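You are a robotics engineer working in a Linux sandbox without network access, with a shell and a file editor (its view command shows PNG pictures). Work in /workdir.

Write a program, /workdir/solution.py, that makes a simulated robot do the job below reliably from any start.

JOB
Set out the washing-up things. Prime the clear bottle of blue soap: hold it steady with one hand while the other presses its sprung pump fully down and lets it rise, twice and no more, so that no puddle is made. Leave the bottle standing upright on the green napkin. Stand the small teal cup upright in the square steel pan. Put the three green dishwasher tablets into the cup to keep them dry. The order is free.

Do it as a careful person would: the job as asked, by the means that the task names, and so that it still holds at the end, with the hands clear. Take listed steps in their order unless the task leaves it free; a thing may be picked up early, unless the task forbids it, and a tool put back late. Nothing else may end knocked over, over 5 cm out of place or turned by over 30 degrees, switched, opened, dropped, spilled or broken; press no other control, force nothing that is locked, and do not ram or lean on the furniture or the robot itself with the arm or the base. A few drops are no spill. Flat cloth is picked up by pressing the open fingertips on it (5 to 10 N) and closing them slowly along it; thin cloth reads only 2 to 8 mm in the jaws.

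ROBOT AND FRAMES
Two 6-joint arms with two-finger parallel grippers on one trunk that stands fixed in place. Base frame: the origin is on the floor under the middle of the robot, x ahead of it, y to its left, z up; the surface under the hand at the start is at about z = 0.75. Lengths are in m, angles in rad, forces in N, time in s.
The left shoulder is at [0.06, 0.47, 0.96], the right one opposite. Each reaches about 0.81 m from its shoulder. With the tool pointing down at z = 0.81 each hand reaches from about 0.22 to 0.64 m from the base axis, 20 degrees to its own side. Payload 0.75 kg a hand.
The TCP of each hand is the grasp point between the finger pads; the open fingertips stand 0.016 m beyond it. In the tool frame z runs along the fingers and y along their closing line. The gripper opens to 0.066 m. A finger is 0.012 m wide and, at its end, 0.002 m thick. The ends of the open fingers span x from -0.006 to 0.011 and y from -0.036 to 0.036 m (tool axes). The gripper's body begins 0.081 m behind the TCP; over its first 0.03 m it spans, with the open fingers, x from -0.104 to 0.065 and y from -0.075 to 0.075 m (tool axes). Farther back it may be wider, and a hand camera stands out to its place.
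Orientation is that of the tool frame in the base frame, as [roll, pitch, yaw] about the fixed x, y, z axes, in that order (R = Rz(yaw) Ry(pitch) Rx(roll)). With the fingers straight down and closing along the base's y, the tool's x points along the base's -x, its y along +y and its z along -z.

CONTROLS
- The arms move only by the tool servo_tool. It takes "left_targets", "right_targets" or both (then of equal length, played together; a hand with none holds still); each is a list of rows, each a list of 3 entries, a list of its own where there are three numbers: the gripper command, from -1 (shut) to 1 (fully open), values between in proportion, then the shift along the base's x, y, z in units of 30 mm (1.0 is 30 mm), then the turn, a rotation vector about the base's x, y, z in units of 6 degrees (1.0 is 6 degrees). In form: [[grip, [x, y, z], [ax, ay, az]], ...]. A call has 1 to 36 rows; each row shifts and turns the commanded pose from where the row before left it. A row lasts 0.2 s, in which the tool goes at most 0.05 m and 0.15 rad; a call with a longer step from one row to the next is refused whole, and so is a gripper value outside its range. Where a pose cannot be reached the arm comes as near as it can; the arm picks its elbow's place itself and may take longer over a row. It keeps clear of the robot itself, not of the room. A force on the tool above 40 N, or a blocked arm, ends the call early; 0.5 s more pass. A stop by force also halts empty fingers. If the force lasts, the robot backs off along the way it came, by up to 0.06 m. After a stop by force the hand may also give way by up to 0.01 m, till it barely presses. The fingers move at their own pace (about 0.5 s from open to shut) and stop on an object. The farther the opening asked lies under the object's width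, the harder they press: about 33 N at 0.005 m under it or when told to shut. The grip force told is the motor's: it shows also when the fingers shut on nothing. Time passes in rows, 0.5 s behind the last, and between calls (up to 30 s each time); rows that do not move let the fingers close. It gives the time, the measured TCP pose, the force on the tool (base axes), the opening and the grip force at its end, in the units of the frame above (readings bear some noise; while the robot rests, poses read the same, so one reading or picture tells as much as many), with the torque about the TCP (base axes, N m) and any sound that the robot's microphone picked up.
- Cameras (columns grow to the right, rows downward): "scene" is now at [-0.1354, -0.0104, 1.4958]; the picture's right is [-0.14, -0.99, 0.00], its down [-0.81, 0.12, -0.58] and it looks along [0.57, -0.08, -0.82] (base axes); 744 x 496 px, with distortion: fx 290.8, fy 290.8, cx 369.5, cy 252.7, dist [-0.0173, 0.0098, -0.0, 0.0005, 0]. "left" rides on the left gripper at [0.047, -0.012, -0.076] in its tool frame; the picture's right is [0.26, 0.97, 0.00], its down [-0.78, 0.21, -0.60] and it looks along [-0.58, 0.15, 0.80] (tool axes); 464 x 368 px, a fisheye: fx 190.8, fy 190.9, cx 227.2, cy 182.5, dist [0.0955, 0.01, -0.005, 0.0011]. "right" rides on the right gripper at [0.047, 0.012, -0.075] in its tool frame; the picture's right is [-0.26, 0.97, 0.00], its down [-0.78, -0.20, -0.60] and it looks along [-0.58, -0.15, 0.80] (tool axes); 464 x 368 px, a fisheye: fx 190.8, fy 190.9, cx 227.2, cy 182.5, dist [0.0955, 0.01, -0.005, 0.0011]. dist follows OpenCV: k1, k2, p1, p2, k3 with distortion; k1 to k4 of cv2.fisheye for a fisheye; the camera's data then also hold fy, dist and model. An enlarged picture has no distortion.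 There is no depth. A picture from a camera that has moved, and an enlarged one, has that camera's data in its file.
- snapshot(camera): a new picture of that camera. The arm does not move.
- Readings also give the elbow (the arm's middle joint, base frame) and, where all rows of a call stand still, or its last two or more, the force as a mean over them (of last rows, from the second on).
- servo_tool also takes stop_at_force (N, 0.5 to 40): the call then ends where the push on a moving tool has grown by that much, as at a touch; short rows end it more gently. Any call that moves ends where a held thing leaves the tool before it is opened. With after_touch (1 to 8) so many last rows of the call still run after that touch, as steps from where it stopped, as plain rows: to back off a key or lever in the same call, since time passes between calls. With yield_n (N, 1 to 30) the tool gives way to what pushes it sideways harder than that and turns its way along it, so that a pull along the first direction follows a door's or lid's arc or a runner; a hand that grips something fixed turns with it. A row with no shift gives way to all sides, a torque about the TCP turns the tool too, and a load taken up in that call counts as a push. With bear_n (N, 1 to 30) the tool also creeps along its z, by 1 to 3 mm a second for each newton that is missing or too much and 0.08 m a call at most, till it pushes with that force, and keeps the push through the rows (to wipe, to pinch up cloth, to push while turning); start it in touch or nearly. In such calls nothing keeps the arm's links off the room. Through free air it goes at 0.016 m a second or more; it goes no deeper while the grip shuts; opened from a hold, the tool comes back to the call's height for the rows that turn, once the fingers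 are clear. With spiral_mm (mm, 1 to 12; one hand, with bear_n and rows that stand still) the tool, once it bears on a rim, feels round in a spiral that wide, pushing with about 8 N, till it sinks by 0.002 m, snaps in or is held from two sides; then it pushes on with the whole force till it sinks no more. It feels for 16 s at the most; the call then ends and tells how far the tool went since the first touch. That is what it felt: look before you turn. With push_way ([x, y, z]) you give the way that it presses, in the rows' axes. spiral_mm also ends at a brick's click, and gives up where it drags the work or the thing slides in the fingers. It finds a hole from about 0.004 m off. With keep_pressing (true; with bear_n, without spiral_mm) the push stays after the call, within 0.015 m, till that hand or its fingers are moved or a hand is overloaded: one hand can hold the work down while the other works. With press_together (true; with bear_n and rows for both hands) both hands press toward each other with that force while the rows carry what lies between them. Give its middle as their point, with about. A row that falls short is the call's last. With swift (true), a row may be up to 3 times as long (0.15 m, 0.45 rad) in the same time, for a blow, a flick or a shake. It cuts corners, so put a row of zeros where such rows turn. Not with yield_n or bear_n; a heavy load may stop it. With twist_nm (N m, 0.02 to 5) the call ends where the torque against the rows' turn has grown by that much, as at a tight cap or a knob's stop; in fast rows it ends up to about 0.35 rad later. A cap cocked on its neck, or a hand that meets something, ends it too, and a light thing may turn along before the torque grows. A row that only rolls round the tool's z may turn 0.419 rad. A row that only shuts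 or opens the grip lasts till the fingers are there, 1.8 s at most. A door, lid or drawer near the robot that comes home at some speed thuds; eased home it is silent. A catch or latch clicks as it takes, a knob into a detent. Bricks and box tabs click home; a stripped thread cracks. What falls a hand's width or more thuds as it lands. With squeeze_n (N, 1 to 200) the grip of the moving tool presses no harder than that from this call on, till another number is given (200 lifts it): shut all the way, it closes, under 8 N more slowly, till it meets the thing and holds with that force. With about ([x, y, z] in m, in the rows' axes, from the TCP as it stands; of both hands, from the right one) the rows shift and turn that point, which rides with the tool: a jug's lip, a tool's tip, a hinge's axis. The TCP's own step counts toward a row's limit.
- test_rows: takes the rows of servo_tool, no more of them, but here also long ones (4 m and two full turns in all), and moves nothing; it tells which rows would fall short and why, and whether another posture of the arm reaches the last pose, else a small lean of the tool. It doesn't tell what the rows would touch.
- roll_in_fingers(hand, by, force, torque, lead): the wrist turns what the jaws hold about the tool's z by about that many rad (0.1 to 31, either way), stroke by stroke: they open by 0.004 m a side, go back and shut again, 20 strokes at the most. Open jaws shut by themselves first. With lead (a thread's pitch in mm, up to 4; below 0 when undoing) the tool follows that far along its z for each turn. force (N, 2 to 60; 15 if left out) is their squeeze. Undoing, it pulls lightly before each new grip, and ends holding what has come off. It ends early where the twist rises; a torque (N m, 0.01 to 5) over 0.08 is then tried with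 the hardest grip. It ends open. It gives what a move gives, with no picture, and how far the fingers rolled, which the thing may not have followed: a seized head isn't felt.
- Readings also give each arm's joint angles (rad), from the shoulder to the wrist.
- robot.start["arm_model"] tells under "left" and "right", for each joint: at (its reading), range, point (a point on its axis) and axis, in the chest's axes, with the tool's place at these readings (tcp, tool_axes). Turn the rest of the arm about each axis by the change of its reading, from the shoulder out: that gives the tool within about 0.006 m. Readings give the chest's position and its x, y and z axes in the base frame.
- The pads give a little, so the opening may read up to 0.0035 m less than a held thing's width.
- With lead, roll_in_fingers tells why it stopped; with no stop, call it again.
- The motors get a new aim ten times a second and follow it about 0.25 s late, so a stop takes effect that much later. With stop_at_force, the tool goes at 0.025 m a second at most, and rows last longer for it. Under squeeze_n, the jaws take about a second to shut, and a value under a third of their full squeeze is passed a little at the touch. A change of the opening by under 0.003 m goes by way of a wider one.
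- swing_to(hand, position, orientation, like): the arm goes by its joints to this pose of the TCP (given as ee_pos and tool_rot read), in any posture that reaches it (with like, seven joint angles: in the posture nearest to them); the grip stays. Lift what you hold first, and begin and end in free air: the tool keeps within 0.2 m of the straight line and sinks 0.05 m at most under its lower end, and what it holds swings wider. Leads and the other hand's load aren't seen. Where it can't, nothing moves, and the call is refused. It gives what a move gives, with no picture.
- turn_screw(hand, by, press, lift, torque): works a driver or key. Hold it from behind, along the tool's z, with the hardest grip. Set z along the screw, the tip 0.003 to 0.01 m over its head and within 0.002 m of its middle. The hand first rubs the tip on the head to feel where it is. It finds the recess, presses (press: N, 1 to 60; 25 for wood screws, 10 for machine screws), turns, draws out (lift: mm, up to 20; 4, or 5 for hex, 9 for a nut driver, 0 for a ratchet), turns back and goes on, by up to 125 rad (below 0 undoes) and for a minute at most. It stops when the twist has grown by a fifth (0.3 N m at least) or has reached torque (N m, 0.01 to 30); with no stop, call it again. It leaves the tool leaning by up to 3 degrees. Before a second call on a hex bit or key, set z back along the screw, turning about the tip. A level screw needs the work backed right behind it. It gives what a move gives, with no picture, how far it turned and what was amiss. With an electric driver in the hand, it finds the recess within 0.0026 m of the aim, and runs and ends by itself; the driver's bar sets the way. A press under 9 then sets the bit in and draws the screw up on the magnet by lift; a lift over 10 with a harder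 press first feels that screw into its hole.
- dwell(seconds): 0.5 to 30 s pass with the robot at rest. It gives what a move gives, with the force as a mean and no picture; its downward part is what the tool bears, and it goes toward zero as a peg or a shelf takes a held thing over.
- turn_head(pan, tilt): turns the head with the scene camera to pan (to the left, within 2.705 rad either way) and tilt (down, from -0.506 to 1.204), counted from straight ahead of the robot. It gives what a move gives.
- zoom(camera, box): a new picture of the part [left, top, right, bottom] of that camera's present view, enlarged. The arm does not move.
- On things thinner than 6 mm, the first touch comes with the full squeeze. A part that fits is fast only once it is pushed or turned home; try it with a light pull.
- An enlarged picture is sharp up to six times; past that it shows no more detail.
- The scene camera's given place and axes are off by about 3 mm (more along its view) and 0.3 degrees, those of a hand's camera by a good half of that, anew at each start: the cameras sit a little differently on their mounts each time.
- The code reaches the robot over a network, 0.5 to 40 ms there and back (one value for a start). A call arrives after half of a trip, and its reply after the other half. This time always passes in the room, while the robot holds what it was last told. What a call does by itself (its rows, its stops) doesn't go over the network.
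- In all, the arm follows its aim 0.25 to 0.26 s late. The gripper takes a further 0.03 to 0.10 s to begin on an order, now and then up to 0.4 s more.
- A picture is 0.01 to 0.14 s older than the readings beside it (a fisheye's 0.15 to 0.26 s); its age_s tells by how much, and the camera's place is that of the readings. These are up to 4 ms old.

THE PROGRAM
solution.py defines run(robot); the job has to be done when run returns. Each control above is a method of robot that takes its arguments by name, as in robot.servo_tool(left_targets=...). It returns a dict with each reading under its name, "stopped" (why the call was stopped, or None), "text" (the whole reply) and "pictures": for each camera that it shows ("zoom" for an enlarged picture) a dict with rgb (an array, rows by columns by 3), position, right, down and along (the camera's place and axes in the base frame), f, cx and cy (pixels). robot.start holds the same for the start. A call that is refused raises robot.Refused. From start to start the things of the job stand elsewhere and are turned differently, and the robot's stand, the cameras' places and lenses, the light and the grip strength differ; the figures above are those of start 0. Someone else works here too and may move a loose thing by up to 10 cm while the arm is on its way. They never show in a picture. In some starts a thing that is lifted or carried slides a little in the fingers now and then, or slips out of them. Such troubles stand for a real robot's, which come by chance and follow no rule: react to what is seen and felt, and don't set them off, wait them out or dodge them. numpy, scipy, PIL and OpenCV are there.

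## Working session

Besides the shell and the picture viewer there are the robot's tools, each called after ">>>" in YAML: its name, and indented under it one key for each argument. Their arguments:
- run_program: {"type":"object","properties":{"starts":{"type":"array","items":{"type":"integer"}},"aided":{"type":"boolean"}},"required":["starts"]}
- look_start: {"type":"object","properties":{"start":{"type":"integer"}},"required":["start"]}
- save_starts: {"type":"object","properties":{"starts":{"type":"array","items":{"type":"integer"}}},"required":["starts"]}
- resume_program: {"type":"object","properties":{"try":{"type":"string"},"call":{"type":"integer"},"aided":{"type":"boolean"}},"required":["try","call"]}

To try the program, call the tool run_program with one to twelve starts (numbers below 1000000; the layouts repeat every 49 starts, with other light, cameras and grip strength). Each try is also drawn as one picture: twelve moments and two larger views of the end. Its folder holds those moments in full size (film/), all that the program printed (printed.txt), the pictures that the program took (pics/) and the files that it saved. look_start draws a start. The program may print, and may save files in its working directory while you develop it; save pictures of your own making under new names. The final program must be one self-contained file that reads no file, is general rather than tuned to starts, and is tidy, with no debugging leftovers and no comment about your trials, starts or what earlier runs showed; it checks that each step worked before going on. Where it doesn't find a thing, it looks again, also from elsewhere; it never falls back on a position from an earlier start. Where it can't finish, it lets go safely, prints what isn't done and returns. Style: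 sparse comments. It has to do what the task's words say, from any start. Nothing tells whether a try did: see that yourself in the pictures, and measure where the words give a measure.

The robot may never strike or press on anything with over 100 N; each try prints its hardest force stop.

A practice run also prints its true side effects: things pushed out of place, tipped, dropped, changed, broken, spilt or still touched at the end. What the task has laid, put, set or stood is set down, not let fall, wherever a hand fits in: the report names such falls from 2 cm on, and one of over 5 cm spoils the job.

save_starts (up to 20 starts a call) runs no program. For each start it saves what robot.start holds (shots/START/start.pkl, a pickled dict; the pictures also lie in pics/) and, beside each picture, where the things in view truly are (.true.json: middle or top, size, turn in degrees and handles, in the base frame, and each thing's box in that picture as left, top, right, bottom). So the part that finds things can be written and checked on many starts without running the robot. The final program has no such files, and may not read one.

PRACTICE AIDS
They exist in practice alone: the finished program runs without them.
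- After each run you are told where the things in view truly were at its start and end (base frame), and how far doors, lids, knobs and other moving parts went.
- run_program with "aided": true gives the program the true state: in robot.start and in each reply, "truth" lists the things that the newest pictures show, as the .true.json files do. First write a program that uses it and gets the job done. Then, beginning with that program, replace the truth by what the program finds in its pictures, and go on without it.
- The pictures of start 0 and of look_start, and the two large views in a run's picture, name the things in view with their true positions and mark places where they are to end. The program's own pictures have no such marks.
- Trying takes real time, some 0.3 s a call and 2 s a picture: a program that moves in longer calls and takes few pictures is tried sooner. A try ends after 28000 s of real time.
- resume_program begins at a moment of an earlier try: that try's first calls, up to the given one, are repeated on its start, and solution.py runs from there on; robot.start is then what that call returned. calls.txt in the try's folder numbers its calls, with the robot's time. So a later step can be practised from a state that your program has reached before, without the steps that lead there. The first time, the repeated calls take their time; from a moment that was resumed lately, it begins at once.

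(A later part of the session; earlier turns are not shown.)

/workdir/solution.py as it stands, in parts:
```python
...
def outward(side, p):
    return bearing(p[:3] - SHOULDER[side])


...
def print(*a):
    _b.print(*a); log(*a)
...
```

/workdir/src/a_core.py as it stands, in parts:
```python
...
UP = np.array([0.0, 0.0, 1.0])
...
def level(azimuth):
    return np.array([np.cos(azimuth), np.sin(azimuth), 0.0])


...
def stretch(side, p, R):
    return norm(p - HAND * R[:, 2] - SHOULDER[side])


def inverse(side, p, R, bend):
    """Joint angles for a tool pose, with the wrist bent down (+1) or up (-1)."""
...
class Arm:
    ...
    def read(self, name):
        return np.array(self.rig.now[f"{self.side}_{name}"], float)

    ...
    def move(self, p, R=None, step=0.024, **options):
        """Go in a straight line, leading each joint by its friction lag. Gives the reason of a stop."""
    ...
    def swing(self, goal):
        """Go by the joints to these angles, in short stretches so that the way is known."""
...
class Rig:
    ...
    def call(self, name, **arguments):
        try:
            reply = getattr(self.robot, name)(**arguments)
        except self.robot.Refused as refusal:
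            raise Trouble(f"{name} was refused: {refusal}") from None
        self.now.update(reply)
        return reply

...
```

>>> run_program:
  starts: [275,282,265,278,249,286,248,272]
  aided: true

```text
start 275: the program ran to its end; ended at 271 s after 284 calls; force stops 0; side effects: none; picture: runs/029_start275/film.png
truly, at the start (base frame, m): hand soap bottle middle [0.574, 0.014, 0.828], turned -120.0 degrees; hand soap pump middle [0.571, 0.016, 0.928], slid to -0.0 (shut 0.0, open 0.013); green napkin middle [0.57, -0.21, 0.75], its own corners [[0.697, -0.041, 0.75], [0.4, -0.083, 0.75], [0.442, -0.379, 0.75], [0.739, -0.338, 0.75]], 100% lying open; brush cup middle [0.45, 0.3, 0.788], turned 180.0 degrees; cakepan top [0.6, 0.19, 0.754], turned -180.0 degrees; dishwasher tablet middle [0.362, 0.18, 0.758], turned 125.0 degrees; dishwasher tablet middle [0.27, 0.126, 0.758], turned 85.0 degrees; dishwasher tablet middle [0.406, 0.073, 0.758], turned -119.0 degrees; bunch of keys middle [0.45, -0.23, 0.754], turned -150.0 degrees
truly, at the end (base frame, m): hand soap bottle middle [0.571, -0.209, 0.829], turned -11.0 degrees; hand soap pump middle [0.57, -0.213, 0.929], slid to -0.0 (shut 0.0, open 0.013); green napkin middle [0.57, -0.21, 0.75], its own corners [[0.697, -0.041, 0.75], [0.4, -0.083, 0.75], [0.442, -0.379, 0.75], [0.739, -0.338, 0.75]], 100% lying open; brush cup middle [0.557, 0.211, 0.792], turned 177.0 degrees; cakepan top [0.6, 0.19, 0.754], turned -180.0 degrees; dishwasher tablet middle [0.555, 0.211, 0.766], turned 149.0 degrees; dishwasher tablet middle [0.555, 0.209, 0.782], turned 154.0 degrees; dishwasher tablet middle [0.553, 0.212, 0.798], turned -37.0 degrees; bunch of keys middle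 [0.45, -0.23, 0.754], turned -150.0 degrees
truly, parts that move: hand soap pump slides from 0 (shut) to 13 (open) mm: -0 at the start, -0 to 13 on the way, -0 at the end
Done.

start 282: the program ran to its end; ended at 273 s after 295 calls; force stops 0; side effects: none; picture: runs/029_start282/film.png
truly, at the start (base frame, m): hand soap bottle middle [0.586, -0.04, 0.828], turned -105.0 degrees; hand soap pump middle [0.582, -0.039, 0.928], slid to -0.0 (shut 0.0, open 0.013); green napkin middle [0.62, -0.26, 0.75], its own corners [[0.747, -0.091, 0.75], [0.45, -0.133, 0.75], [0.492, -0.43, 0.75], [0.789, -0.388, 0.75]], 100% lying open; brush cup middle [0.5, 0.25, 0.788], turned 180.0 degrees; cakepan top [0.65, 0.14, 0.754], turned 180.0 degrees; dishwasher tablet middle [0.464, 0.058, 0.758], turned -135.0 degrees; dishwasher tablet middle [0.325, 0.028, 0.758], turned -3.0 degrees; dishwasher tablet middle [0.424, -0.003, 0.758], turned -160.0 degrees
truly, at the end (base frame, m): hand soap bottle middle [0.62, -0.26, 0.829], turned -31.0 degrees; hand soap pump middle [0.618, -0.264, 0.929], slid to -0.0 (shut 0.0, open 0.013); green napkin middle [0.619, -0.26, 0.75], its own corners [[0.747, -0.091, 0.75], [0.45, -0.133, 0.75], [0.492, -0.429, 0.75], [0.789, -0.388, 0.75]], 100% lying open; brush cup middle [0.61, 0.17, 0.792], turned 172.0 degrees; cakepan top [0.65, 0.14, 0.754], turned 180.0 degrees; dishwasher tablet middle [0.611, 0.168, 0.782], turned -31.0 degrees; dishwasher tablet middle [0.611, 0.17, 0.766], turned -24.0 degrees; dishwasher tablet middle [0.611, 0.172, 0.798], turned -22.0 degrees; bunch of keys middle [0.5, -0.28, 0.754], turned -150.0 degrees
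truly, parts that move: hand soap pump slides from 0 (shut) to 13 (open) mm: -0 at the start, -0 to 13 on the way, -0 at the end
Done.

start 265: the program ran to its end; ended at 236 s after 256 calls; force stops 0; side effects: none; picture: runs/029_start265/film.png
truly, at the start (base frame, m): hand soap bottle middle [0.467, 0.037, 0.828], turned 90.0 degrees; hand soap pump middle [0.471, 0.037, 0.928], slid to -0.0 (shut 0.0, open 0.013); green napkin middle [0.52, -0.21, 0.75], its own corners [[0.647, -0.041, 0.75], [0.35, -0.083, 0.75], [0.392, -0.379, 0.75], [0.689, -0.338, 0.75]], 100% lying open; brush cup middle [0.4, 0.3, 0.788], turned 180.0 degrees; cakepan top [0.55, 0.19, 0.754], turned -180.0 degrees; dishwasher tablet middle [0.413, 0.173, 0.758], turned 35.0 degrees; dishwasher tablet middle [0.371, -0.015, 0.758], turned -79.0 degrees; dishwasher tablet middle [0.35, 0.054, 0.758], turned 40.0 degrees; bunch of keys middle [0.4, -0.23, 0.754], turned -150.0 degrees; cake pan middle [0.55, 0.19, 0.772], turned -180.0 degrees
truly, at the end (base frame, m): hand soap bottle middle [0.517, -0.217, 0.829], turned 111.0 degrees; hand soap pump middle [0.52, -0.215, 0.929], slid to -0.0 (shut 0.0, open 0.013); green napkin middle [0.52, -0.21, 0.75], its own corners [[0.647, -0.041, 0.75], [0.35, -0.083, 0.75], [0.392, -0.379, 0.75], [0.689, -0.338, 0.75]], 100% lying open; brush cup middle [0.547, 0.191, 0.792], turned 178.0 degrees; cakepan top [0.55, 0.19, 0.754], turned 180.0 degrees; dishwasher tablet middle [0.544, 0.194, 0.798], turned -178.0 degrees; dishwasher tablet middle [0.548, 0.191, 0.782], turned -4.0 degrees; dishwasher tablet middle [0.545, 0.192, 0.766], turned -19.0 degrees; bunch of keys middle [0.4, -0.23, 0.754],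 turned -150.0 degrees
truly, parts that move: hand soap pump slides from 0 (shut) to 13 (open) mm: -0 at the start, -0 to 13 on the way, -0 at the end
Done.

start 278: the program ran to its end; ended at 258 s after 274 calls; force stops 2, the hardest at 40 N; side effects: none; picture: runs/029_start278/film.png
truly, at the start (base frame, m): hand soap bottle middle [0.541, -0.036, 0.828], turned 12.0 degrees; hand soap pump middle [0.542, -0.04, 0.928], slid to -0.0 (shut 0.0, open 0.013); green napkin middle [0.62, -0.26, 0.75], its own corners [[0.747, -0.091, 0.75], [0.45, -0.133, 0.75], [0.492, -0.429, 0.75], [0.789, -0.388, 0.75]], 100% lying open; brush cup middle [0.5, 0.25, 0.788], turned 180.0 degrees; cakepan top [0.65, 0.14, 0.754], turned -180.0 degrees; dishwasher tablet middle [0.389, 0.075, 0.758], turned 106.0 degrees; dishwasher tablet middle [0.317, 0.034, 0.758], turned 152.0 degrees; dishwasher tablet middle [0.446, 0.008, 0.758], turned -176.0 degrees
truly, at the end (base frame, m): hand soap bottle middle [0.624, -0.259, 0.829], turned -9.0 degrees; hand soap pump middle [0.623, -0.263, 0.929], slid to -0.0 (shut 0.0, open 0.013); green napkin middle [0.62, -0.26, 0.75], its own corners [[0.747, -0.091, 0.75], [0.451, -0.134, 0.75], [0.492, -0.429, 0.75], [0.789, -0.388, 0.75]], 100% lying open; brush cup middle [0.612, 0.167, 0.792], turned 176.0 degrees; cakepan top [0.65, 0.14, 0.754], turned -180.0 degrees; dishwasher tablet middle [0.612, 0.164, 0.782], turned 151.0 degrees; dishwasher tablet middle [0.61, 0.168, 0.766], turned 152.0 degrees; dishwasher tablet middle [0.609, 0.168, 0.798], turned -23.0 degrees; bunch of keys middle [0.5, -0.28, 0.754], turned -151.0 degrees
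truly, parts that move: hand soap pump slides from 0 (shut) to 13 (open) mm: -0 at the start, -0 to 13 on the way, -0 at the end
STOP call 21 stopped in row 1 (right hand): the force on the tool passed its limit at 40 N (the readings are from after the stop); the commanded pose is now the measured one
STOP call 22 stopped in row 1 (right hand): the force on the tool passed its limit at 40 N (the readings are from after the stop); the commanded pose is now the measured one
Looking again: the right arm was stopped: stopped in row 1 (right hand): the force on the tool passed its limit at 40 N (the readings are from after the stop); the commanded pose is now the measured one.
Done.

start 249: the program ran to its end; ended at 281 s after 304 calls; force stops 0; side effects: none; picture: runs/029_start249/film.png
truly, at the start (base frame, m): hand soap bottle middle [0.47, -0.032, 0.828], turned -51.0 degrees; hand soap pump middle [0.467, -0.035, 0.928], slid to -0.0 (shut 0.0, open 0.013); green napkin middle [0.52, -0.26, 0.75], its own corners [[0.647, -0.091, 0.75], [0.35, -0.133, 0.75], [0.392, -0.43, 0.75], [0.689, -0.388, 0.75]], 100% lying open; brush cup middle [0.4, 0.25, 0.788], turned 180.0 degrees; cakepan top [0.55, 0.14, 0.754], turned 180.0 degrees; dishwasher tablet middle [0.415, 0.129, 0.758], turned -78.0 degrees; dishwasher tablet middle [0.248, 0.19, 0.758], turned -55.0 degrees; dishwasher tablet middle [0.354, -0.022, 0.758], turned 134.0 degrees; bunch of keys middle [0.4, -0.28, 0.754], turned -150.0 degrees; cake pan middle [0.55, 0.14, 0.772], turned 180.0 degrees
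truly, at the end (base frame, m): hand soap bottle middle [0.519, -0.266, 0.829], turned 9.0 degrees; hand soap pump middle [0.52, -0.27, 0.929], slid to -0.0 (shut 0.0, open 0.013); green napkin middle [0.52, -0.261, 0.75], its own corners [[0.647, -0.091, 0.75], [0.355, -0.134, 0.75], [0.392, -0.429, 0.75], [0.689, -0.389, 0.75]], 100% lying open; brush cup middle [0.537, 0.153, 0.792], turned 171.0 degrees; cakepan top [0.55, 0.14, 0.754], turned 180.0 degrees; dishwasher tablet middle [0.537, 0.156, 0.798], turned -46.0 degrees; dishwasher tablet middle [0.538, 0.151, 0.766], turned -50.0 degrees; dishwasher tablet middle [0.536, 0.154, 0.782], turned 69.0 degrees; bunch of keys middle [0.4, -0.28, 0.754], turned -150.0 degrees
truly, parts that move: hand soap pump slides from 0 (shut) to 13 (open) mm: -0 at the start, -0 to 13 on the way, -0 at the end
STOP call 264 stopped in row 5 (left hand): the held thing left the tool; the commanded pose is now the measured one
STOP call 265 stopped in row 1 (left hand): the held thing left the tool; the commanded pose is now the measured one
Looking again: the left arm was stopped: stopped in row 1 (left hand): the held thing left the tool; the commanded pose is now the measured one.
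Done.

start 286: the program ran to its end; ended at 228 s after 255 calls; force stops 0; side effects: none; picture: runs/029_start286/film.png
truly, at the start (base frame, m): hand soap bottle middle [0.484, -0.029, 0.828], turned 30.0 degrees; hand soap pump middle [0.486, -0.033, 0.928], slid to -0.0 (shut 0.0, open 0.013); green napkin middle [0.52, -0.26, 0.75], its own corners [[0.647, -0.091, 0.75], [0.35, -0.133, 0.75], [0.392, -0.43, 0.75], [0.689, -0.388, 0.75]], 100% lying open; brush cup middle [0.4, 0.25, 0.788], turned 180.0 degrees; cakepan top [0.55, 0.14, 0.754], turned 180.0 degrees; dishwasher tablet middle [0.33, 0.112, 0.758], turned 125.0 degrees; dishwasher tablet middle [0.371, -0.064, 0.758], turned -51.0 degrees; dishwasher tablet middle [0.296, 0.042, 0.758], turned -30.0 degrees; bunch of keys middle [0.4, -0.28, 0.754], turned -150.0 degrees; cake pan middle [0.55, 0.14, 0.772], turned 180.0 degrees
truly, at the end (base frame, m): hand soap bottle middle [0.525, -0.264, 0.829], turned 10.0 degrees; hand soap pump middle [0.526, -0.268, 0.929], slid to -0.0 (shut 0.0, open 0.013); green napkin middle [0.519, -0.26, 0.75], its own corners [[0.647, -0.091, 0.75], [0.35, -0.133, 0.75], [0.392, -0.429, 0.75], [0.689, -0.388, 0.75]], 100% lying open; brush cup middle [0.53, 0.151, 0.792], turned 175.0 degrees; cakepan top [0.55, 0.14, 0.754], turned 180.0 degrees; dishwasher tablet middle [0.529, 0.15, 0.766], turned 133.0 degrees; dishwasher tablet middle [0.526, 0.147, 0.798], turned -45.0 degrees; dishwasher tablet middle [0.53, 0.148, 0.782], turned -39.0 degrees; bunch of keys middle [0.4, -0.28, 0.754], turned -150.0 degrees
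truly, parts that move: hand soap pump slides from 0 (shut) to 13 (open) mm: -0 at the start, -0 to 13 on the way, -0 at the end
Done.

start 248: the program ran to its end; ended at 278 s after 289 calls; force stops 0; side effects: none; picture: runs/029_start248/film.png
truly, at the start (base frame, m): hand soap bottle middle [0.375, -0.015, 0.828], turned 168.0 degrees; hand soap pump middle [0.376, -0.011, 0.928], slid to -0.0 (shut 0.0, open 0.013); green napkin middle [0.52, -0.26, 0.75], its own corners [[0.647, -0.091, 0.75], [0.35, -0.133, 0.75], [0.392, -0.43, 0.75], [0.689, -0.388, 0.75]], 100% lying open; brush cup middle [0.4, 0.25, 0.788], turned 180.0 degrees; cakepan top [0.55, 0.14, 0.754], turned 180.0 degrees; dishwasher tablet middle [0.289, 0.13, 0.758], turned 31.0 degrees; dishwasher tablet middle [0.294, 0.032, 0.758], turned -157.0 degrees; dishwasher tablet middle [0.502, -0.029, 0.758], turned -138.0 degrees; cake pan middle [0.55, 0.14, 0.772], turned 180.0 degrees; bunch of keys middle [0.4, -0.28, 0.754], turned -150.0 degrees
truly, at the end (base frame, m): hand soap bottle middle [0.52, -0.254, 0.829], turned 110.0 degrees; hand soap pump middle [0.524, -0.252, 0.929], slid to -0.0 (shut 0.0, open 0.013); green napkin middle [0.519, -0.26, 0.75], its own corners [[0.647, -0.091, 0.75], [0.35, -0.133, 0.75], [0.392, -0.429, 0.75], [0.689, -0.388, 0.75]], 100% lying open; brush cup middle [0.522, 0.159, 0.792], turned -180.0 degrees; cakepan top [0.55, 0.14, 0.754], turned 180.0 degrees; dishwasher tablet middle [0.521, 0.16, 0.766], turned -43.0 degrees; dishwasher tablet middle [0.522, 0.163, 0.782], turned 142.0 degrees; dishwasher tablet middle [0.522, 0.157, 0.798], turned -42.0 degrees; bunch of keys middle [0.4, -0.28, 0.754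], turned -150.0 degrees
truly, parts that move: hand soap pump slides from 0 (shut) to 13 (open) mm: -0 at the start, -0 to 13 on the way, -0 at the end
Done.

start 272: the program ran to its end; ended at 368 s after 368 calls; force stops 8, the hardest at 40 N; side effects: none; picture: runs/029_start272/film.png
truly, at the start (base frame, m): hand soap bottle middle [0.527, 0.064, 0.828], turned 173.0 degrees; hand soap pump middle [0.528, 0.068, 0.928], slid to -0.0 (shut 0.0, open 0.013); green napkin middle [0.52, -0.16, 0.75], its own corners [[0.647, 0.009, 0.75], [0.35, -0.033, 0.75], [0.392, -0.329, 0.75], [0.689, -0.288, 0.75]], 100% lying open; brush cup middle [0.4, 0.35, 0.788], turned 180.0 degrees; cakepan top [0.55, 0.24, 0.754], turned -180.0 degrees; dishwasher tablet middle [0.415, 0.232, 0.758], turned -28.0 degrees; dishwasher tablet middle [0.267, 0.114, 0.758], turned 49.0 degrees; dishwasher tablet middle [0.346, 0.109, 0.758], turned -130.0 degrees
truly, at the end (base frame, m): hand soap bottle middle [0.528, -0.16, 0.829], turned 91.0 degrees; hand soap pump middle [0.532, -0.16, 0.929], slid to -0.0 (shut 0.0, open 0.013); green napkin middle [0.52, -0.16, 0.75], its own corners [[0.647, 0.009, 0.75], [0.35, -0.033, 0.75], [0.392, -0.329, 0.75], [0.689, -0.288, 0.75]], 100% lying open; brush cup middle [0.546, 0.248, 0.792], turned 171.0 degrees; cakepan top [0.55, 0.24, 0.754], turned 180.0 degrees; dishwasher tablet middle [0.543, 0.25, 0.798], turned 156.0 degrees; dishwasher tablet middle [0.546, 0.25, 0.766], turned 160.0 degrees; dishwasher tablet middle [0.545, 0.251, 0.782], turned -19.0 degrees; bunch of keys middle [0.4, -0.18, 0.754], turned -150.0 degrees
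truly, parts that move: hand soap pump slides from 0 (shut) to 13 (open) mm: -0 at the start, -0 to 13 on the way, -0 at the end
STOP call 24 stopped in row 2 (right hand): the force on the tool passed its limit at 40 N (the readings are from after the stop); the commanded pose is now the measured one
STOP call 26 stopped in row 1 (right hand): the force on the tool passed its limit at 40 N (the readings are from after the stop); the commanded pose is now the measured one
Looking again: the right arm was stopped: stopped in row 1 (right hand): the force on the tool passed its limit at 40 N (the readings are from after the stop); the commanded pose is now the measured one.
STOP call 50 stopped in row 1 (right hand): the force on the tool passed its limit at 40 N (the readings are from after the stop); the commanded pose is now the measured one
STOP call 55 stopped in row 1 (right hand): the force on the tool passed its limit at 40 N (the readings are from after the stop); the commanded pose is now the measured one
Looking again: the right arm was stopped: stopped in row 1 (right hand): the force on the tool passed its limit at 40 N (the readings are from after the stop); the commanded pose is now the measured one.
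STOP call 82 stopped in row 2 (right hand): the force on the tool passed its limit at 40 N (the readings are from after the stop); the commanded pose is now the measured one
STOP call 85 stopped in row 1 (right hand): the force on the tool passed its limit at 40 N (the readings are from after the stop); the commanded pose is now the measured one
Looking again: the right arm was stopped: stopped in row 1 (right hand): the force on the tool passed its limit at 40 N (the readings are from after the stop); the commanded pose is now the measured one.
STOP call 107 stopped in row 2 (right hand): the force on the tool passed its limit at 40 N (the readings are from after the stop); the commanded pose is now the measured one
STOP call 108 stopped in row 2 (right hand): the force on the tool passed its limit at 40 N (the readings are from after the stop); the commanded pose is now the measured one
Looking again: the right arm was stopped: stopped in row 2 (right hand): the force on the tool passed its limit at 40 N (the readings are from after the stop); the commanded pose is now the measured one.
Done.
```

```bash
cd /workdir && for r in 278 272; do echo == $r; grep -vE "^  d[0-9]+ see|truth|SURVEY" runs/029_start$r/trace.txt | sed -E 's/stopped in row ([0-9]).*/row \1/; s/ +/ /g' | cut -c1-130 | awk '/CARRY/{n++} n>=1&&n<=1' | sed -n '1p;8,30p'; done; grep -vE "^  d[0-9]+ see|truth|SURVEY" runs/029_start272/trace.txt | sed -E 's/stopped in row ([0-9]).*/row \1/; s/ +/ /g' | cut -c1-130 | grep -E -B1 -A1 "STOP|CARRY|FINAL bot" | sed -n 12,70p
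```

```text
== 278
CARRY t=3 call 5 the bottle right lift 0.018 to [495.6 -88.3] turn -4
 FINAL bot err [0.2 1.1 0.3] q 0.64 pitch 53 stretch 0.595
 r jaws[0.0] c19 p [538.1 -32.7 923.3] w 39.0 g 26.2 F [-26.3 -16.1 0.7] | 
STOP call 21 row 1
STOP call 22 row 1
Looking again: the right arm was stopped: row 1
 r jaws[0.06] c23 p [535.3 -34.8 924. ] w 60.2 g 0.1 F [0. 0.7 0.7] | bot 536 -40 750 t0
 r rise[0.01] c24 p [534.4 -34.3 940.6] w 60.2 g 0.1 F [-22.3 -13.5 -5.7] | 
 r go c25 off [ 3.8 1.1 -0.6] w 60.2 | 
== 272
CARRY t=2 call 5 the bottle right lift 0.018 to [312.3 -89.4] turn -75
 FINAL bot err [-0.2 -0.8 -1.9] q 0.79 pitch 42 stretch 0.584
 r jaws[0.0] c19 p [521.9 74.3 916.2] w 37.4 g 28.1 F [-6.3 -6.3 4.1] | pump 0.2
 r go c22 off [ -0.3 -2.9 -11.7] w 37.4 | bot 524 59 755 t2
 d006 INHAND bot [ 0.4 -0.9 2.3] lean [0.1 0.1] q 0.77 
STOP call 24 row 2
STOP call 26 row 1
Looking again: the right arm was stopped: row 1
 r jaws[0.06] c27 p [524. 73.8 921.2] w 60.2 g 0.1 F [-4.9 -4.8 -0.8] | bot 527 63 750 t0
 r rise[0.01] c29 p [524.5 74.4 942.4] w 60.2 g 0.1 F [-19.5 -18.4 -6.3] | 
 r go c30 off [ 2.7 0.4 -9.3] w 60.2 | 
--
 r go c30 off [ 2.7 0.4 -9.3] w 60.2 | 
CARRY t=34 call 33 the bottle right lift 0.018 to [312.3 -89.4] turn -75
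 r jaws[0.06] c34 p [ 282.3 -399.1 1095.1] w 60.2 g 0.1 F [7.1 1.7 2.3] | 
--
 r go c45 off [ 0.4 0.5 -0.4] w 60.2 | 
 FINAL bot err [ 0.4 -2. -0.7] q 0.79 pitch 42 stretch 0.583
 r jaws[0.0] c47 p [521.9 74. 916.2] w 37.1 g 27.8 F [11. 10.1 6.9] | pump 0.1
STOP call 50 row 1
 r go c53 off [ 0.5 -0.5 -7.4] w 37.1 | bot 525 61 760 t2
 d012 INHAND bot [ 0.6 -0.9 3. ] lean [-0.3 0.5] q 0.78 
STOP call 55 row 1
 r press[2.0, 2.6] c56 p [523.8 73. 916.2] w 37.1 g 28.0 F [10.1 9.4 6.5] | bot 530 63 750 t0
--
Looking again: the right arm was stopped: row 1
CARRY t=71 call 64 the bottle right lift 0.018 to [312.3 -89.4] turn -75
 r jaws[0.06] c65 p [ 282.5 -398.6 1094.5] w 60.2 g 0.0 F [7.3 3.6 2.8] | 
--
 r go c76 off [ 2.9 -2.9 0.9] w 60.2 | 
 FINAL bot err [-2.4 -3.8 0.3] q 0.77 pitch 42 stretch 0.584
 r jaws[0.0] c78 p [527. 69.3 916.2] w 37.8 g 28.3 F [9.8 9.6 6.2] | bot 533 61 750 t0
--
 d018 INHAND bot [0.5 1.4 3. ] lean [-0.3 0.5] q 0.73 
STOP call 82 row 2
STOP call 85 row 1
Looking again: the right arm was stopped: row 1
--
 r go c88 off [ 5. 1. -6.1] w 59.8 | 
CARRY t=101 call 91 the bottle right lift 0.018 to [312.4 -89.4] turn -76
 r jaws[0.06] c92 p [ 282.4 -399. 1094.8] w 59.8 g 0.1 F [6. 3. 3.] | 
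--
 r go c103 off [ 0.2 -2.3 -0.2] w 59.8 | 
 FINAL bot err [-0.2 -0.9 1.6] q 0.83 pitch 51 stretch 0.596
 r jaws[0.0] c105 p [523. 68.1 922.3] w 37.8 g 27.9 F [-24. -26.4 -0.4] | 
STOP call 107 row 2
STOP call 108 row 2
Looking again: the right arm was stopped: row 2
--
 r go c111 off [ 3. 3.1 -5.5] w 59.8 | 
CARRY t=128 call 114 the bottle right lift 0.018 to [312.3 -89.4] turn -76
 r jaws[0.06] c115 p [ 282.4 -399.2 1094.8] w 59.8 g 0.2 F [6.9 2.6 2.6] | 
--
 r go c126 off [0.7 0.5 0.6] w 59.8 | 
 FINAL bot err [-0.4 -1.4 -2.1] q 0.79 pitch 42 stretch 0.576
 r jaws[0.0] c128 p [512.7 71.2 915.8] w 37.1 g 27.8 F [-3.2 -3.1 3.6] | bot 519 61 750 t0; pump 0.1
--
 r go c159 off [0.4 0.6 1.1] w 60.2 | 
 FINAL bot err [-1.9 0.5 0.4] q 0.81 pitch 26 stretch 0.298
 r press[10] c161 p [286. -88.7 921.1] w 60.2 g 0.4 F [-1.9 -6.6 17.4] | 
--
 l go c171 off [-0.9 0.9 -0.8] w 0.0 | pump 4.4
 FINAL bot err [-1.3 0.7 -3.8] q 0.82 pitch 48 stretch 0.543
 l press[12] c173 p [304.8 -99. 938.3] w 0.0 g 22.2 F [ 3.8 -4.3 13.2] | pump 13.0; pan 550 240 750 t0
--
 r go c194 off [ 1. -0.1 0.8] w 60.2 | 
CARRY t=217 call 198 the bottle right lift 0.018 to [ 514.3 -161.8] turn -8
 r jaws[0.06] c199 p [ 281.6 -399.5 1091.7] w 60.2 g 0.0 F [ 3.2 2.3 -6.3] | 
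--
 r go c209 off [-1.4 -0.4 -1. ] w 60.2 | pan 550 240 750 t0
```

```bash
cd /workdir && grep -vE "^  d[0-9]+ see" runs/029_start249/trace.txt | sed -E 's/ +/ /g' | cut -c1-200 | grep -B14 -A22 "STOP call 264"
```

```text
 l jaws[0.03] c246 p [398.4 240.8 830.7] w 30.9 g 0.1 F [ 5.2 -2. 4.6] | tab 398 247 786 t0; tab 402 249 754 t0; tab 403 250 770 t0
 l jaws[0.006] c247 p [398. 240.2 830.2] w 5.8 g 0.1 F [ 4.2 -4.3 4.3] | 
 l go c248 off [ 2.1 -1.2 1.2] w 5.8 | 
 l go c249 off [ 0.9 0.5 -0.1] w 5.8 | 
SURVEY s066 {'bot': '516 -269 282', 'cup': '400 251 0', 'pan': '548 138 -0', 'nap': '517 -263 8'} [] [([397.0, -291.1], 41)] gap -183.7
 truth bot 519 -266 750 t0; pump 0.0; nap 520 -261 1.00; cup 400 250 750 t0; tab 398 247 786 t0; tab 402 249 754 t0; tab 403 250 770 t0; key 400 -280 748 t4
CARRY t=229 call 251 the cup left lift 0.063 to [535.2 146.4] turn -0
 l jaws[0.02] c252 p [ 282.8 398.4 1094.9] w 19.8 g 0.0 F [ 8. -4.5 2.7] | 
 l go c255 off [ 0.3 -1.4 1.1] w 19.8 | 
 l go c257 off [-0.9 0.8 0.8] w 19.8 | 
 l go c259 off [-1.8 0.1 -1.6] w 19.8 | 
 l go c261 off [ 0.2 -0.3 1.3] w 19.8 | 
 FINAL cup err [-1. -1.9 -0.2] q 1.00 pitch 86 stretch 0.374
 l jaws[0.0] c263 p [376.8 260.1 828.2] w 4.1 g 33.0 F [ 0.9 -1.4 7.5] | cup 400 247 750 t0; tab 397 244 786 t0; tab 401 245 754 t0; tab 401 244 770 t0
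STOP call 264 stopped in row 5 (left hand): the held thing left the tool; the commanded pose is now the measured one
STOP call 265 stopped in row 1 (left hand): the held thing left the tool; the commanded pose is now the measured one
Looking again: the left arm was stopped: stopped in row 1 (left hand): the held thing left the tool; the commanded pose is now the measured one.
 l jaws[0.02] c266 p [376.2 259. 890.8] w 20.0 g 0.2 F [-1.4 0.6 -0.6] | cup 368 270 750 t0; tab 366 273 786 t0; tab 370 268 754 t0; tab 367 270 770 t0
 l rise[0.01] c268 p [373.8 260.3 907.9] w 20.0 g 0.0 F [-0.9 -0.1 -9.3] | 
 l go c269 off [ 2.4 -2.3 -1.8] w 20.0 | 
SURVEY s070 {'bot': '516 -269 282', 'cup': '364 268 -0', 'pan': '548 138 -0', 'nap': '517 -263 8'} [] [([397.0, -291.0], 41)] gap -183.7
 truth bot 519 -266 750 t0; pump 0.0; nap 520 -261 1.00; cup 368 270 750 t0; tab 366 273 786 t0; tab 370 268 754 t0; tab 367 270 770 t0; key 400 -280 748 t4
CARRY t=250 call 272 the cup left lift 0.063 to [535.2 146.4] turn 0
 l jaws[0.02] c273 p [ 283.3 398.2 1094.9] w 20.0 g 0.1 F [10.3 -4.3 4.8] | 
 l go c276 off [-0.6 0.4 0.4] w 20.0 | 
 l go c278 off [-1.2 -0.2 -0.3] w 20.0 | 
 l go c280 off [-0.9 -0.8 -0.1] w 20.0 | 
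 l go c282 off [-0.8 0.1 1.5] w 20.0 | 
 FINAL cup err [1.3 1.4 1.6] q 1.00 pitch 87 stretch 0.335
 l jaws[0.0] c284 p [340.1 276.7 829. ] w 3.7 g 33.1 F [ 6.7 -4.9 10.6] | cup 367 269 750 t0; tab 368 268 754 t0
 l go c285 off [ 1.7 -0.7 -0.2] w 3.4 | cup 365 272 807 t3; tab 363 275 845 t3; tab 364 271 813 t3; tab 364 272 829 t3
 d074 INHAND cup [-3.8 2.2 2.5] lean [0.2 0.6] q 0.75 
 l go c288 off [ 1.6 -2.6 -1.3] w 3.4 | cup 450 209 810 t3; tab 448 212 848 t3; tab 450 208 815 t3; tab 449 209 832 t3
 d075 INHAND cup [-4.2 2.2 1.8] lean [0.2 0.7] q 0.80 
 l go c290 off [ 0.6 2.9 -3.4] w 3.4 | cup 534 154 808 t3; tab 533 157 846 t3; tab 534 153 813 t3; tab 534 155 829 t3
 d076 INHAND cup [-4.6 2.7 2.5] lean [0.3 0.6] q 0.86 
 l go c293 off [-0.1 -2.2 0. ] w 3.4 | cup 534 149 811 t3; tab 532 152 849 t3; tab 533 148 817 t3; tab 533 149 833 t3
```

```bash
cd /workdir && grep -hE "jaws\[0.0\].* w [0-9]\.[0-9] |go .* w [1-9]\.[0-9] \|.*cup" runs/02[459]*/trace.txt | grep -oE " w [0-9.]+" | sort | uniq -c | tr '\n' ';'; echo; cat > dev/e17.py <<'E'
import numpy as np
np.set_printoptions(precision=1,suppress=True)
def tr(r):
    out=[]
    for t in r.get('truth',[]):
        if t['name']=='brush cup': out.append('cup %s z%.0f t%s yaw%s'%(np.round(np.array(t['centre'][:2])*1e3,1),t['foot_top_z'][0]*1e3,t.get('tilt'),t.get('yaw')))
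    return '; '.join(out)
def run(robot):
    r=robot.servo_tool(left_targets=[[-1,[0,0,15/30],[0,0,0]]]*5)
    print(r['stopped'],r['left_grip_width'],tr(r))
    for i in range(3):
        r=robot.servo_tool(left_targets=[[-1,[0,0,1/30],[0,0,0]]])
        print(r['stopped'],r['left_grip_width'],tr(r))
E
cp dev/e17.py solution.py
```

```text
     15  w 0.0;      3  w 2.3;      1  w 2.7;      1  w 2.9;      9  w 3.4;      6  w 3.7;      7  w 3.8;      8  w 3.9;      3  w 4.1;     21  w 4.2;      5  w 4.3;      5  w 4.4;      4  w 4.5;      3  w 4.6;
```

>>> resume_program:
  try: "029_start249"
  call: 263
  aided: true

```text
start 249: the program ran to its end; ended at 244 s after 4 calls; force stops 0; side effects: none; picture: runs/030_start249/film.png
truly, at the start (base frame, m): hand soap bottle middle [0.47, -0.032, 0.828], turned -51.0 degrees; hand soap pump middle [0.467, -0.035, 0.928], slid to -0.0 (shut 0.0, open 0.013); green napkin middle [0.52, -0.26, 0.75], its own corners [[0.647, -0.091, 0.75], [0.35, -0.133, 0.75], [0.392, -0.43, 0.75], [0.689, -0.388, 0.75]], 100% lying open; brush cup middle [0.4, 0.25, 0.788], turned 180.0 degrees; cakepan top [0.55, 0.14, 0.754], turned 180.0 degrees; dishwasher tablet middle [0.415, 0.129, 0.758], turned -78.0 degrees; dishwasher tablet middle [0.248, 0.19, 0.758], turned -55.0 degrees; dishwasher tablet middle [0.354, -0.022, 0.758], turned 134.0 degrees; bunch of keys middle [0.4, -0.28, 0.754], turned -150.0 degrees; cake pan middle [0.55, 0.14, 0.772], turned 180.0 degrees
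truly, at the end (base frame, m): hand soap bottle middle [0.519, -0.266, 0.829], turned 9.0 degrees; hand soap pump middle [0.52, -0.27, 0.929], slid to -0.0 (shut 0.0, open 0.013); green napkin middle [0.52, -0.261, 0.75], its own corners [[0.647, -0.091, 0.75], [0.355, -0.134, 0.75], [0.392, -0.429, 0.75], [0.689, -0.389, 0.75]], 100% lying open; brush cup middle [0.378, 0.265, 0.788], turned 176.0 degrees; cakepan top [0.55, 0.14, 0.754], turned 180.0 degrees; dishwasher tablet middle [0.378, 0.263, 0.794], turned -52.0 degrees; dishwasher tablet middle [0.38, 0.263, 0.762], turned -46.0 degrees; dishwasher tablet middle [0.38, 0.262, 0.778], turned 73.0 degrees; cake pan middle [0.55, 0.14, 0.772], turned 180.0 degrees; fork middle [0.71, 0.2, 0.756], turned 180.0 degrees; bunch of keys middle [0.4, -0.28, 0.754], turned -150.0 degrees
truly, parts that move: hand soap pump slides from 0 (shut) to 13 (open) mm: -0 at the start, -0 to 13 on the way, -0 at the end
None 0.0 cup [378. 265.] z750 t0 yaw176.0
stopped in row 1 (left hand): the held thing left the tool; the commanded pose is now the measured one 0.0 cup [378. 265.] z750 t0 yaw176.0
None 0.0 cup [378. 265.] z750 t0 yaw176.0
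None 0.0 cup [378. 265.] z750 t0 yaw176.0
```

```bash
cd /workdir && cat > dev/e18.py <<'E'

np.set_printoptions(precision=1,suppress=True)
class R2(Rig):
    def __init__(s, robot):
        s.robot=robot; s.start=robot.start; s.now=dict(robot.start); s.left,s.right=Arm(s,'left'),Arm(s,'right')
def tr(rig):
    return ['bot %s z%.0f t%s'%(np.round(np.array(t['centre'][:2])*1e3),t['foot_top_z'][0]*1e3,t.get('tilt')) for t in rig.now.get('truth',[]) if t['name']=='hand soap bottle']
def run(robot):
    rig=R2(robot); rig.call('dwell',seconds=0.5); a=rig.right; a.opening=0
    def st(tag,s=None): print(tag,(s or '')[:40],a.p*1e3,'str %.3f'%stretch('right',a.p,a.R),a.read('force'),tr(rig))
    st('start'); p0,R0=a.p,a.R
    d=-level(outward('right',p0))
    st('slow',a.move(p0+0.012*d+0.008*UP,step=0.002))
    st('slow',a.move(p0+0.024*d+0.008*UP,step=0.003))
    st('back',a.move(p0+0.008*UP,step=0.004))
    try:
        a.swing(inverse('right',p0+0.03*d+0.012*UP,R0,a.bend)); st('swing')
    except Trouble as t: st('swing',str(t))
    st('back',a.move(p0+0.008*UP,step=0.004))
    st('mid',a.move(p0+0.03*d+0.008*UP,step=0.007))
E
cat src/a_core.py dev/e18.py > solution.py
```

```text
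(no output)
```

>>> resume_program:
  try: "029_start272"
  call: 22
  aided: true

```text
start 272: the program crashed; ended at 25 s after 1 calls; force stops 0; side effects: hand soap pump is still touched; picture: runs/031_start272/film.png
truly, at the start (base frame, m): hand soap bottle middle [0.527, 0.064, 0.828], turned 173.0 degrees; hand soap pump middle [0.528, 0.068, 0.928], slid to -0.0 (shut 0.0, open 0.013); green napkin middle [0.52, -0.16, 0.75], its own corners [[0.647, 0.009, 0.75], [0.35, -0.033, 0.75], [0.392, -0.329, 0.75], [0.689, -0.288, 0.75]], 100% lying open; brush cup middle [0.4, 0.35, 0.788], turned 180.0 degrees; cakepan top [0.55, 0.24, 0.754], turned -180.0 degrees; dishwasher tablet middle [0.415, 0.232, 0.758], turned -28.0 degrees; dishwasher tablet middle [0.267, 0.114, 0.758], turned 49.0 degrees; dishwasher tablet middle [0.346, 0.109, 0.758], turned -130.0 degrees
truly, at the end (base frame, m): hand soap bottle middle [0.524, 0.059, 0.835], turned 173.0 degrees; hand soap pump middle [0.527, 0.065, 0.935], slid to -0.0 (shut 0.0, open 0.013); green napkin middle [0.52, -0.16, 0.75], its own corners [[0.647, 0.009, 0.75], [0.35, -0.033, 0.75], [0.392, -0.329, 0.75], [0.689, -0.288, 0.75]], 100% lying open; brush cup middle [0.4, 0.35, 0.788], turned 180.0 degrees; cakepan top [0.55, 0.24, 0.754], turned -180.0 degrees; dishwasher tablet middle [0.415, 0.232, 0.758], turned -28.0 degrees; dishwasher tablet middle [0.267, 0.114, 0.758], turned 49.0 degrees; dishwasher tablet middle [0.346, 0.109, 0.758], turned -130.0 degrees; cake pan middle [0.55, 0.24, 0.772], turned -180.0 degrees; orange middle [0.784, 0.071, 0.793], turned -180.0 degrees; bunch of keys middle [0.4, -0.18, 0.754], turned -150.0 degrees; fruit bowl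 middle [0.82, 0.06, 0.788], turned -180.0 degrees; fork middle [0.71, 0.3, 0.756], turned -180.0 degrees; apple middle [0.856, 0.053, 0.793], turned 178.0 degrees; cork coaster middle [0.8, -0.12, 0.753], turned -180.0 degrees; cork coaster middle [0.84, 0.24, 0.753], turned -180.0 degrees
truly, parts that move: hand soap pump slides from 0 (shut) to 13 (open) mm: -0 at the start, -0 to 0.2 on the way, -0 at the end
start  [521.5  70.7 922.5] str 0.587 [17.  16.6 -9.8] ['bot [524.  59.] z755 t2']
Traceback (most recent call last):
  File "solution.py", line 550, in run
    d=-level(outward('right',p0))
             ^^^^^^^
NameError: name 'outward' is not defined
```

```bash
cd /workdir && cat src/a_core.py src/b_plan.py dev/e18.py > solution.py
```

```text
(no output)
```

>>> resume_program:
  try: "029_start272"
  call: 22
  aided: true

```text
start 272: the program ran to its end; ended at 34 s after 7 calls; force stops 1, the hardest at 40 N; side effects: hand soap is still touched; hand soap pump is still touched; picture: runs/032_start272/film.png
truly, at the start (base frame, m): hand soap bottle middle [0.527, 0.064, 0.828], turned 173.0 degrees; hand soap pump middle [0.528, 0.068, 0.928], slid to -0.0 (shut 0.0, open 0.013); green napkin middle [0.52, -0.16, 0.75], its own corners [[0.647, 0.009, 0.75], [0.35, -0.033, 0.75], [0.392, -0.329, 0.75], [0.689, -0.288, 0.75]], 100% lying open; brush cup middle [0.4, 0.35, 0.788], turned 180.0 degrees; cakepan top [0.55, 0.24, 0.754], turned -180.0 degrees; dishwasher tablet middle [0.415, 0.232, 0.758], turned -28.0 degrees; dishwasher tablet middle [0.267, 0.114, 0.758], turned 49.0 degrees; dishwasher tablet middle [0.346, 0.109, 0.758], turned -130.0 degrees
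truly, at the end (base frame, m): hand soap bottle middle [0.503, 0.037, 0.831], turned 173.0 degrees; hand soap pump middle [0.509, 0.044, 0.93], slid to -0.0 (shut 0.0, open 0.013); green napkin middle [0.52, -0.16, 0.75], its own corners [[0.647, 0.009, 0.75], [0.35, -0.033, 0.75], [0.392, -0.329, 0.75], [0.689, -0.288, 0.75]], 100% lying open; brush cup middle [0.4, 0.35, 0.788], turned 180.0 degrees; cakepan top [0.55, 0.24, 0.754], turned -180.0 degrees; dishwasher tablet middle [0.415, 0.232, 0.758], turned -28.0 degrees; dishwasher tablet middle [0.267, 0.114, 0.758], turned 49.0 degrees; dishwasher tablet middle [0.346, 0.109, 0.758], turned -130.0 degrees; cake pan middle [0.55, 0.24, 0.772], turned -180.0 degrees; bunch of keys middle [0.4, -0.18, 0.754], turned -150.0 degrees; orange middle [0.784, 0.071, 0.793], turned -180.0 degrees; fruit bowl middle [0.82, 0.06, 0.788], turned -180.0 degrees; fork middle [0.71, 0.3, 0.756], turned -180.0 degrees; apple middle [0.856, 0.053, 0.793], turned 178.0 degrees; cork coaster middle [0.8, -0.12, 0.753], turned -180.0 degrees; cork coaster middle [0.84, 0.24, 0.753], turned -180.0 degrees
truly, parts that move: hand soap pump slides from 0 (shut) to 13 (open) mm: -0 at the start, -0 to -0 on the way, -0 at the end
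start  [521.5  70.7 922.5] str 0.587 [17.  16.6 -9.8] ['bot [524.  59.] z755 t2']
slow stopped in row 3 (right hand): the force [519.8  68.7 917.6] str 0.586 [-21.8 -20.2  -5.9] ['bot [522.  56.] z749 t2']
slow  [506.6  52.3 917.4] str 0.568 [25.3 25.2 -3.5] ['bot [509.  42.] z750 t2']
back  [519.9  70.6 936.3] str 0.592 [-28.3 -27.5  -6.7] ['bot [522.  61.] z769 t1']
swing  [501.   50.4 916.9] str 0.562 [21.1 22.   3.6] ['bot [506.  42.] z750 t1']
back  [519.2  66.6 919.1] str 0.591 [-26.8 -24.   -1.8] ['bot [516.  50.] z748 t6']
mid  [503.   49.2 918.3] str 0.569 [25.2 23.7 -3.1] ['bot [503.  37.] z749 t4']
```

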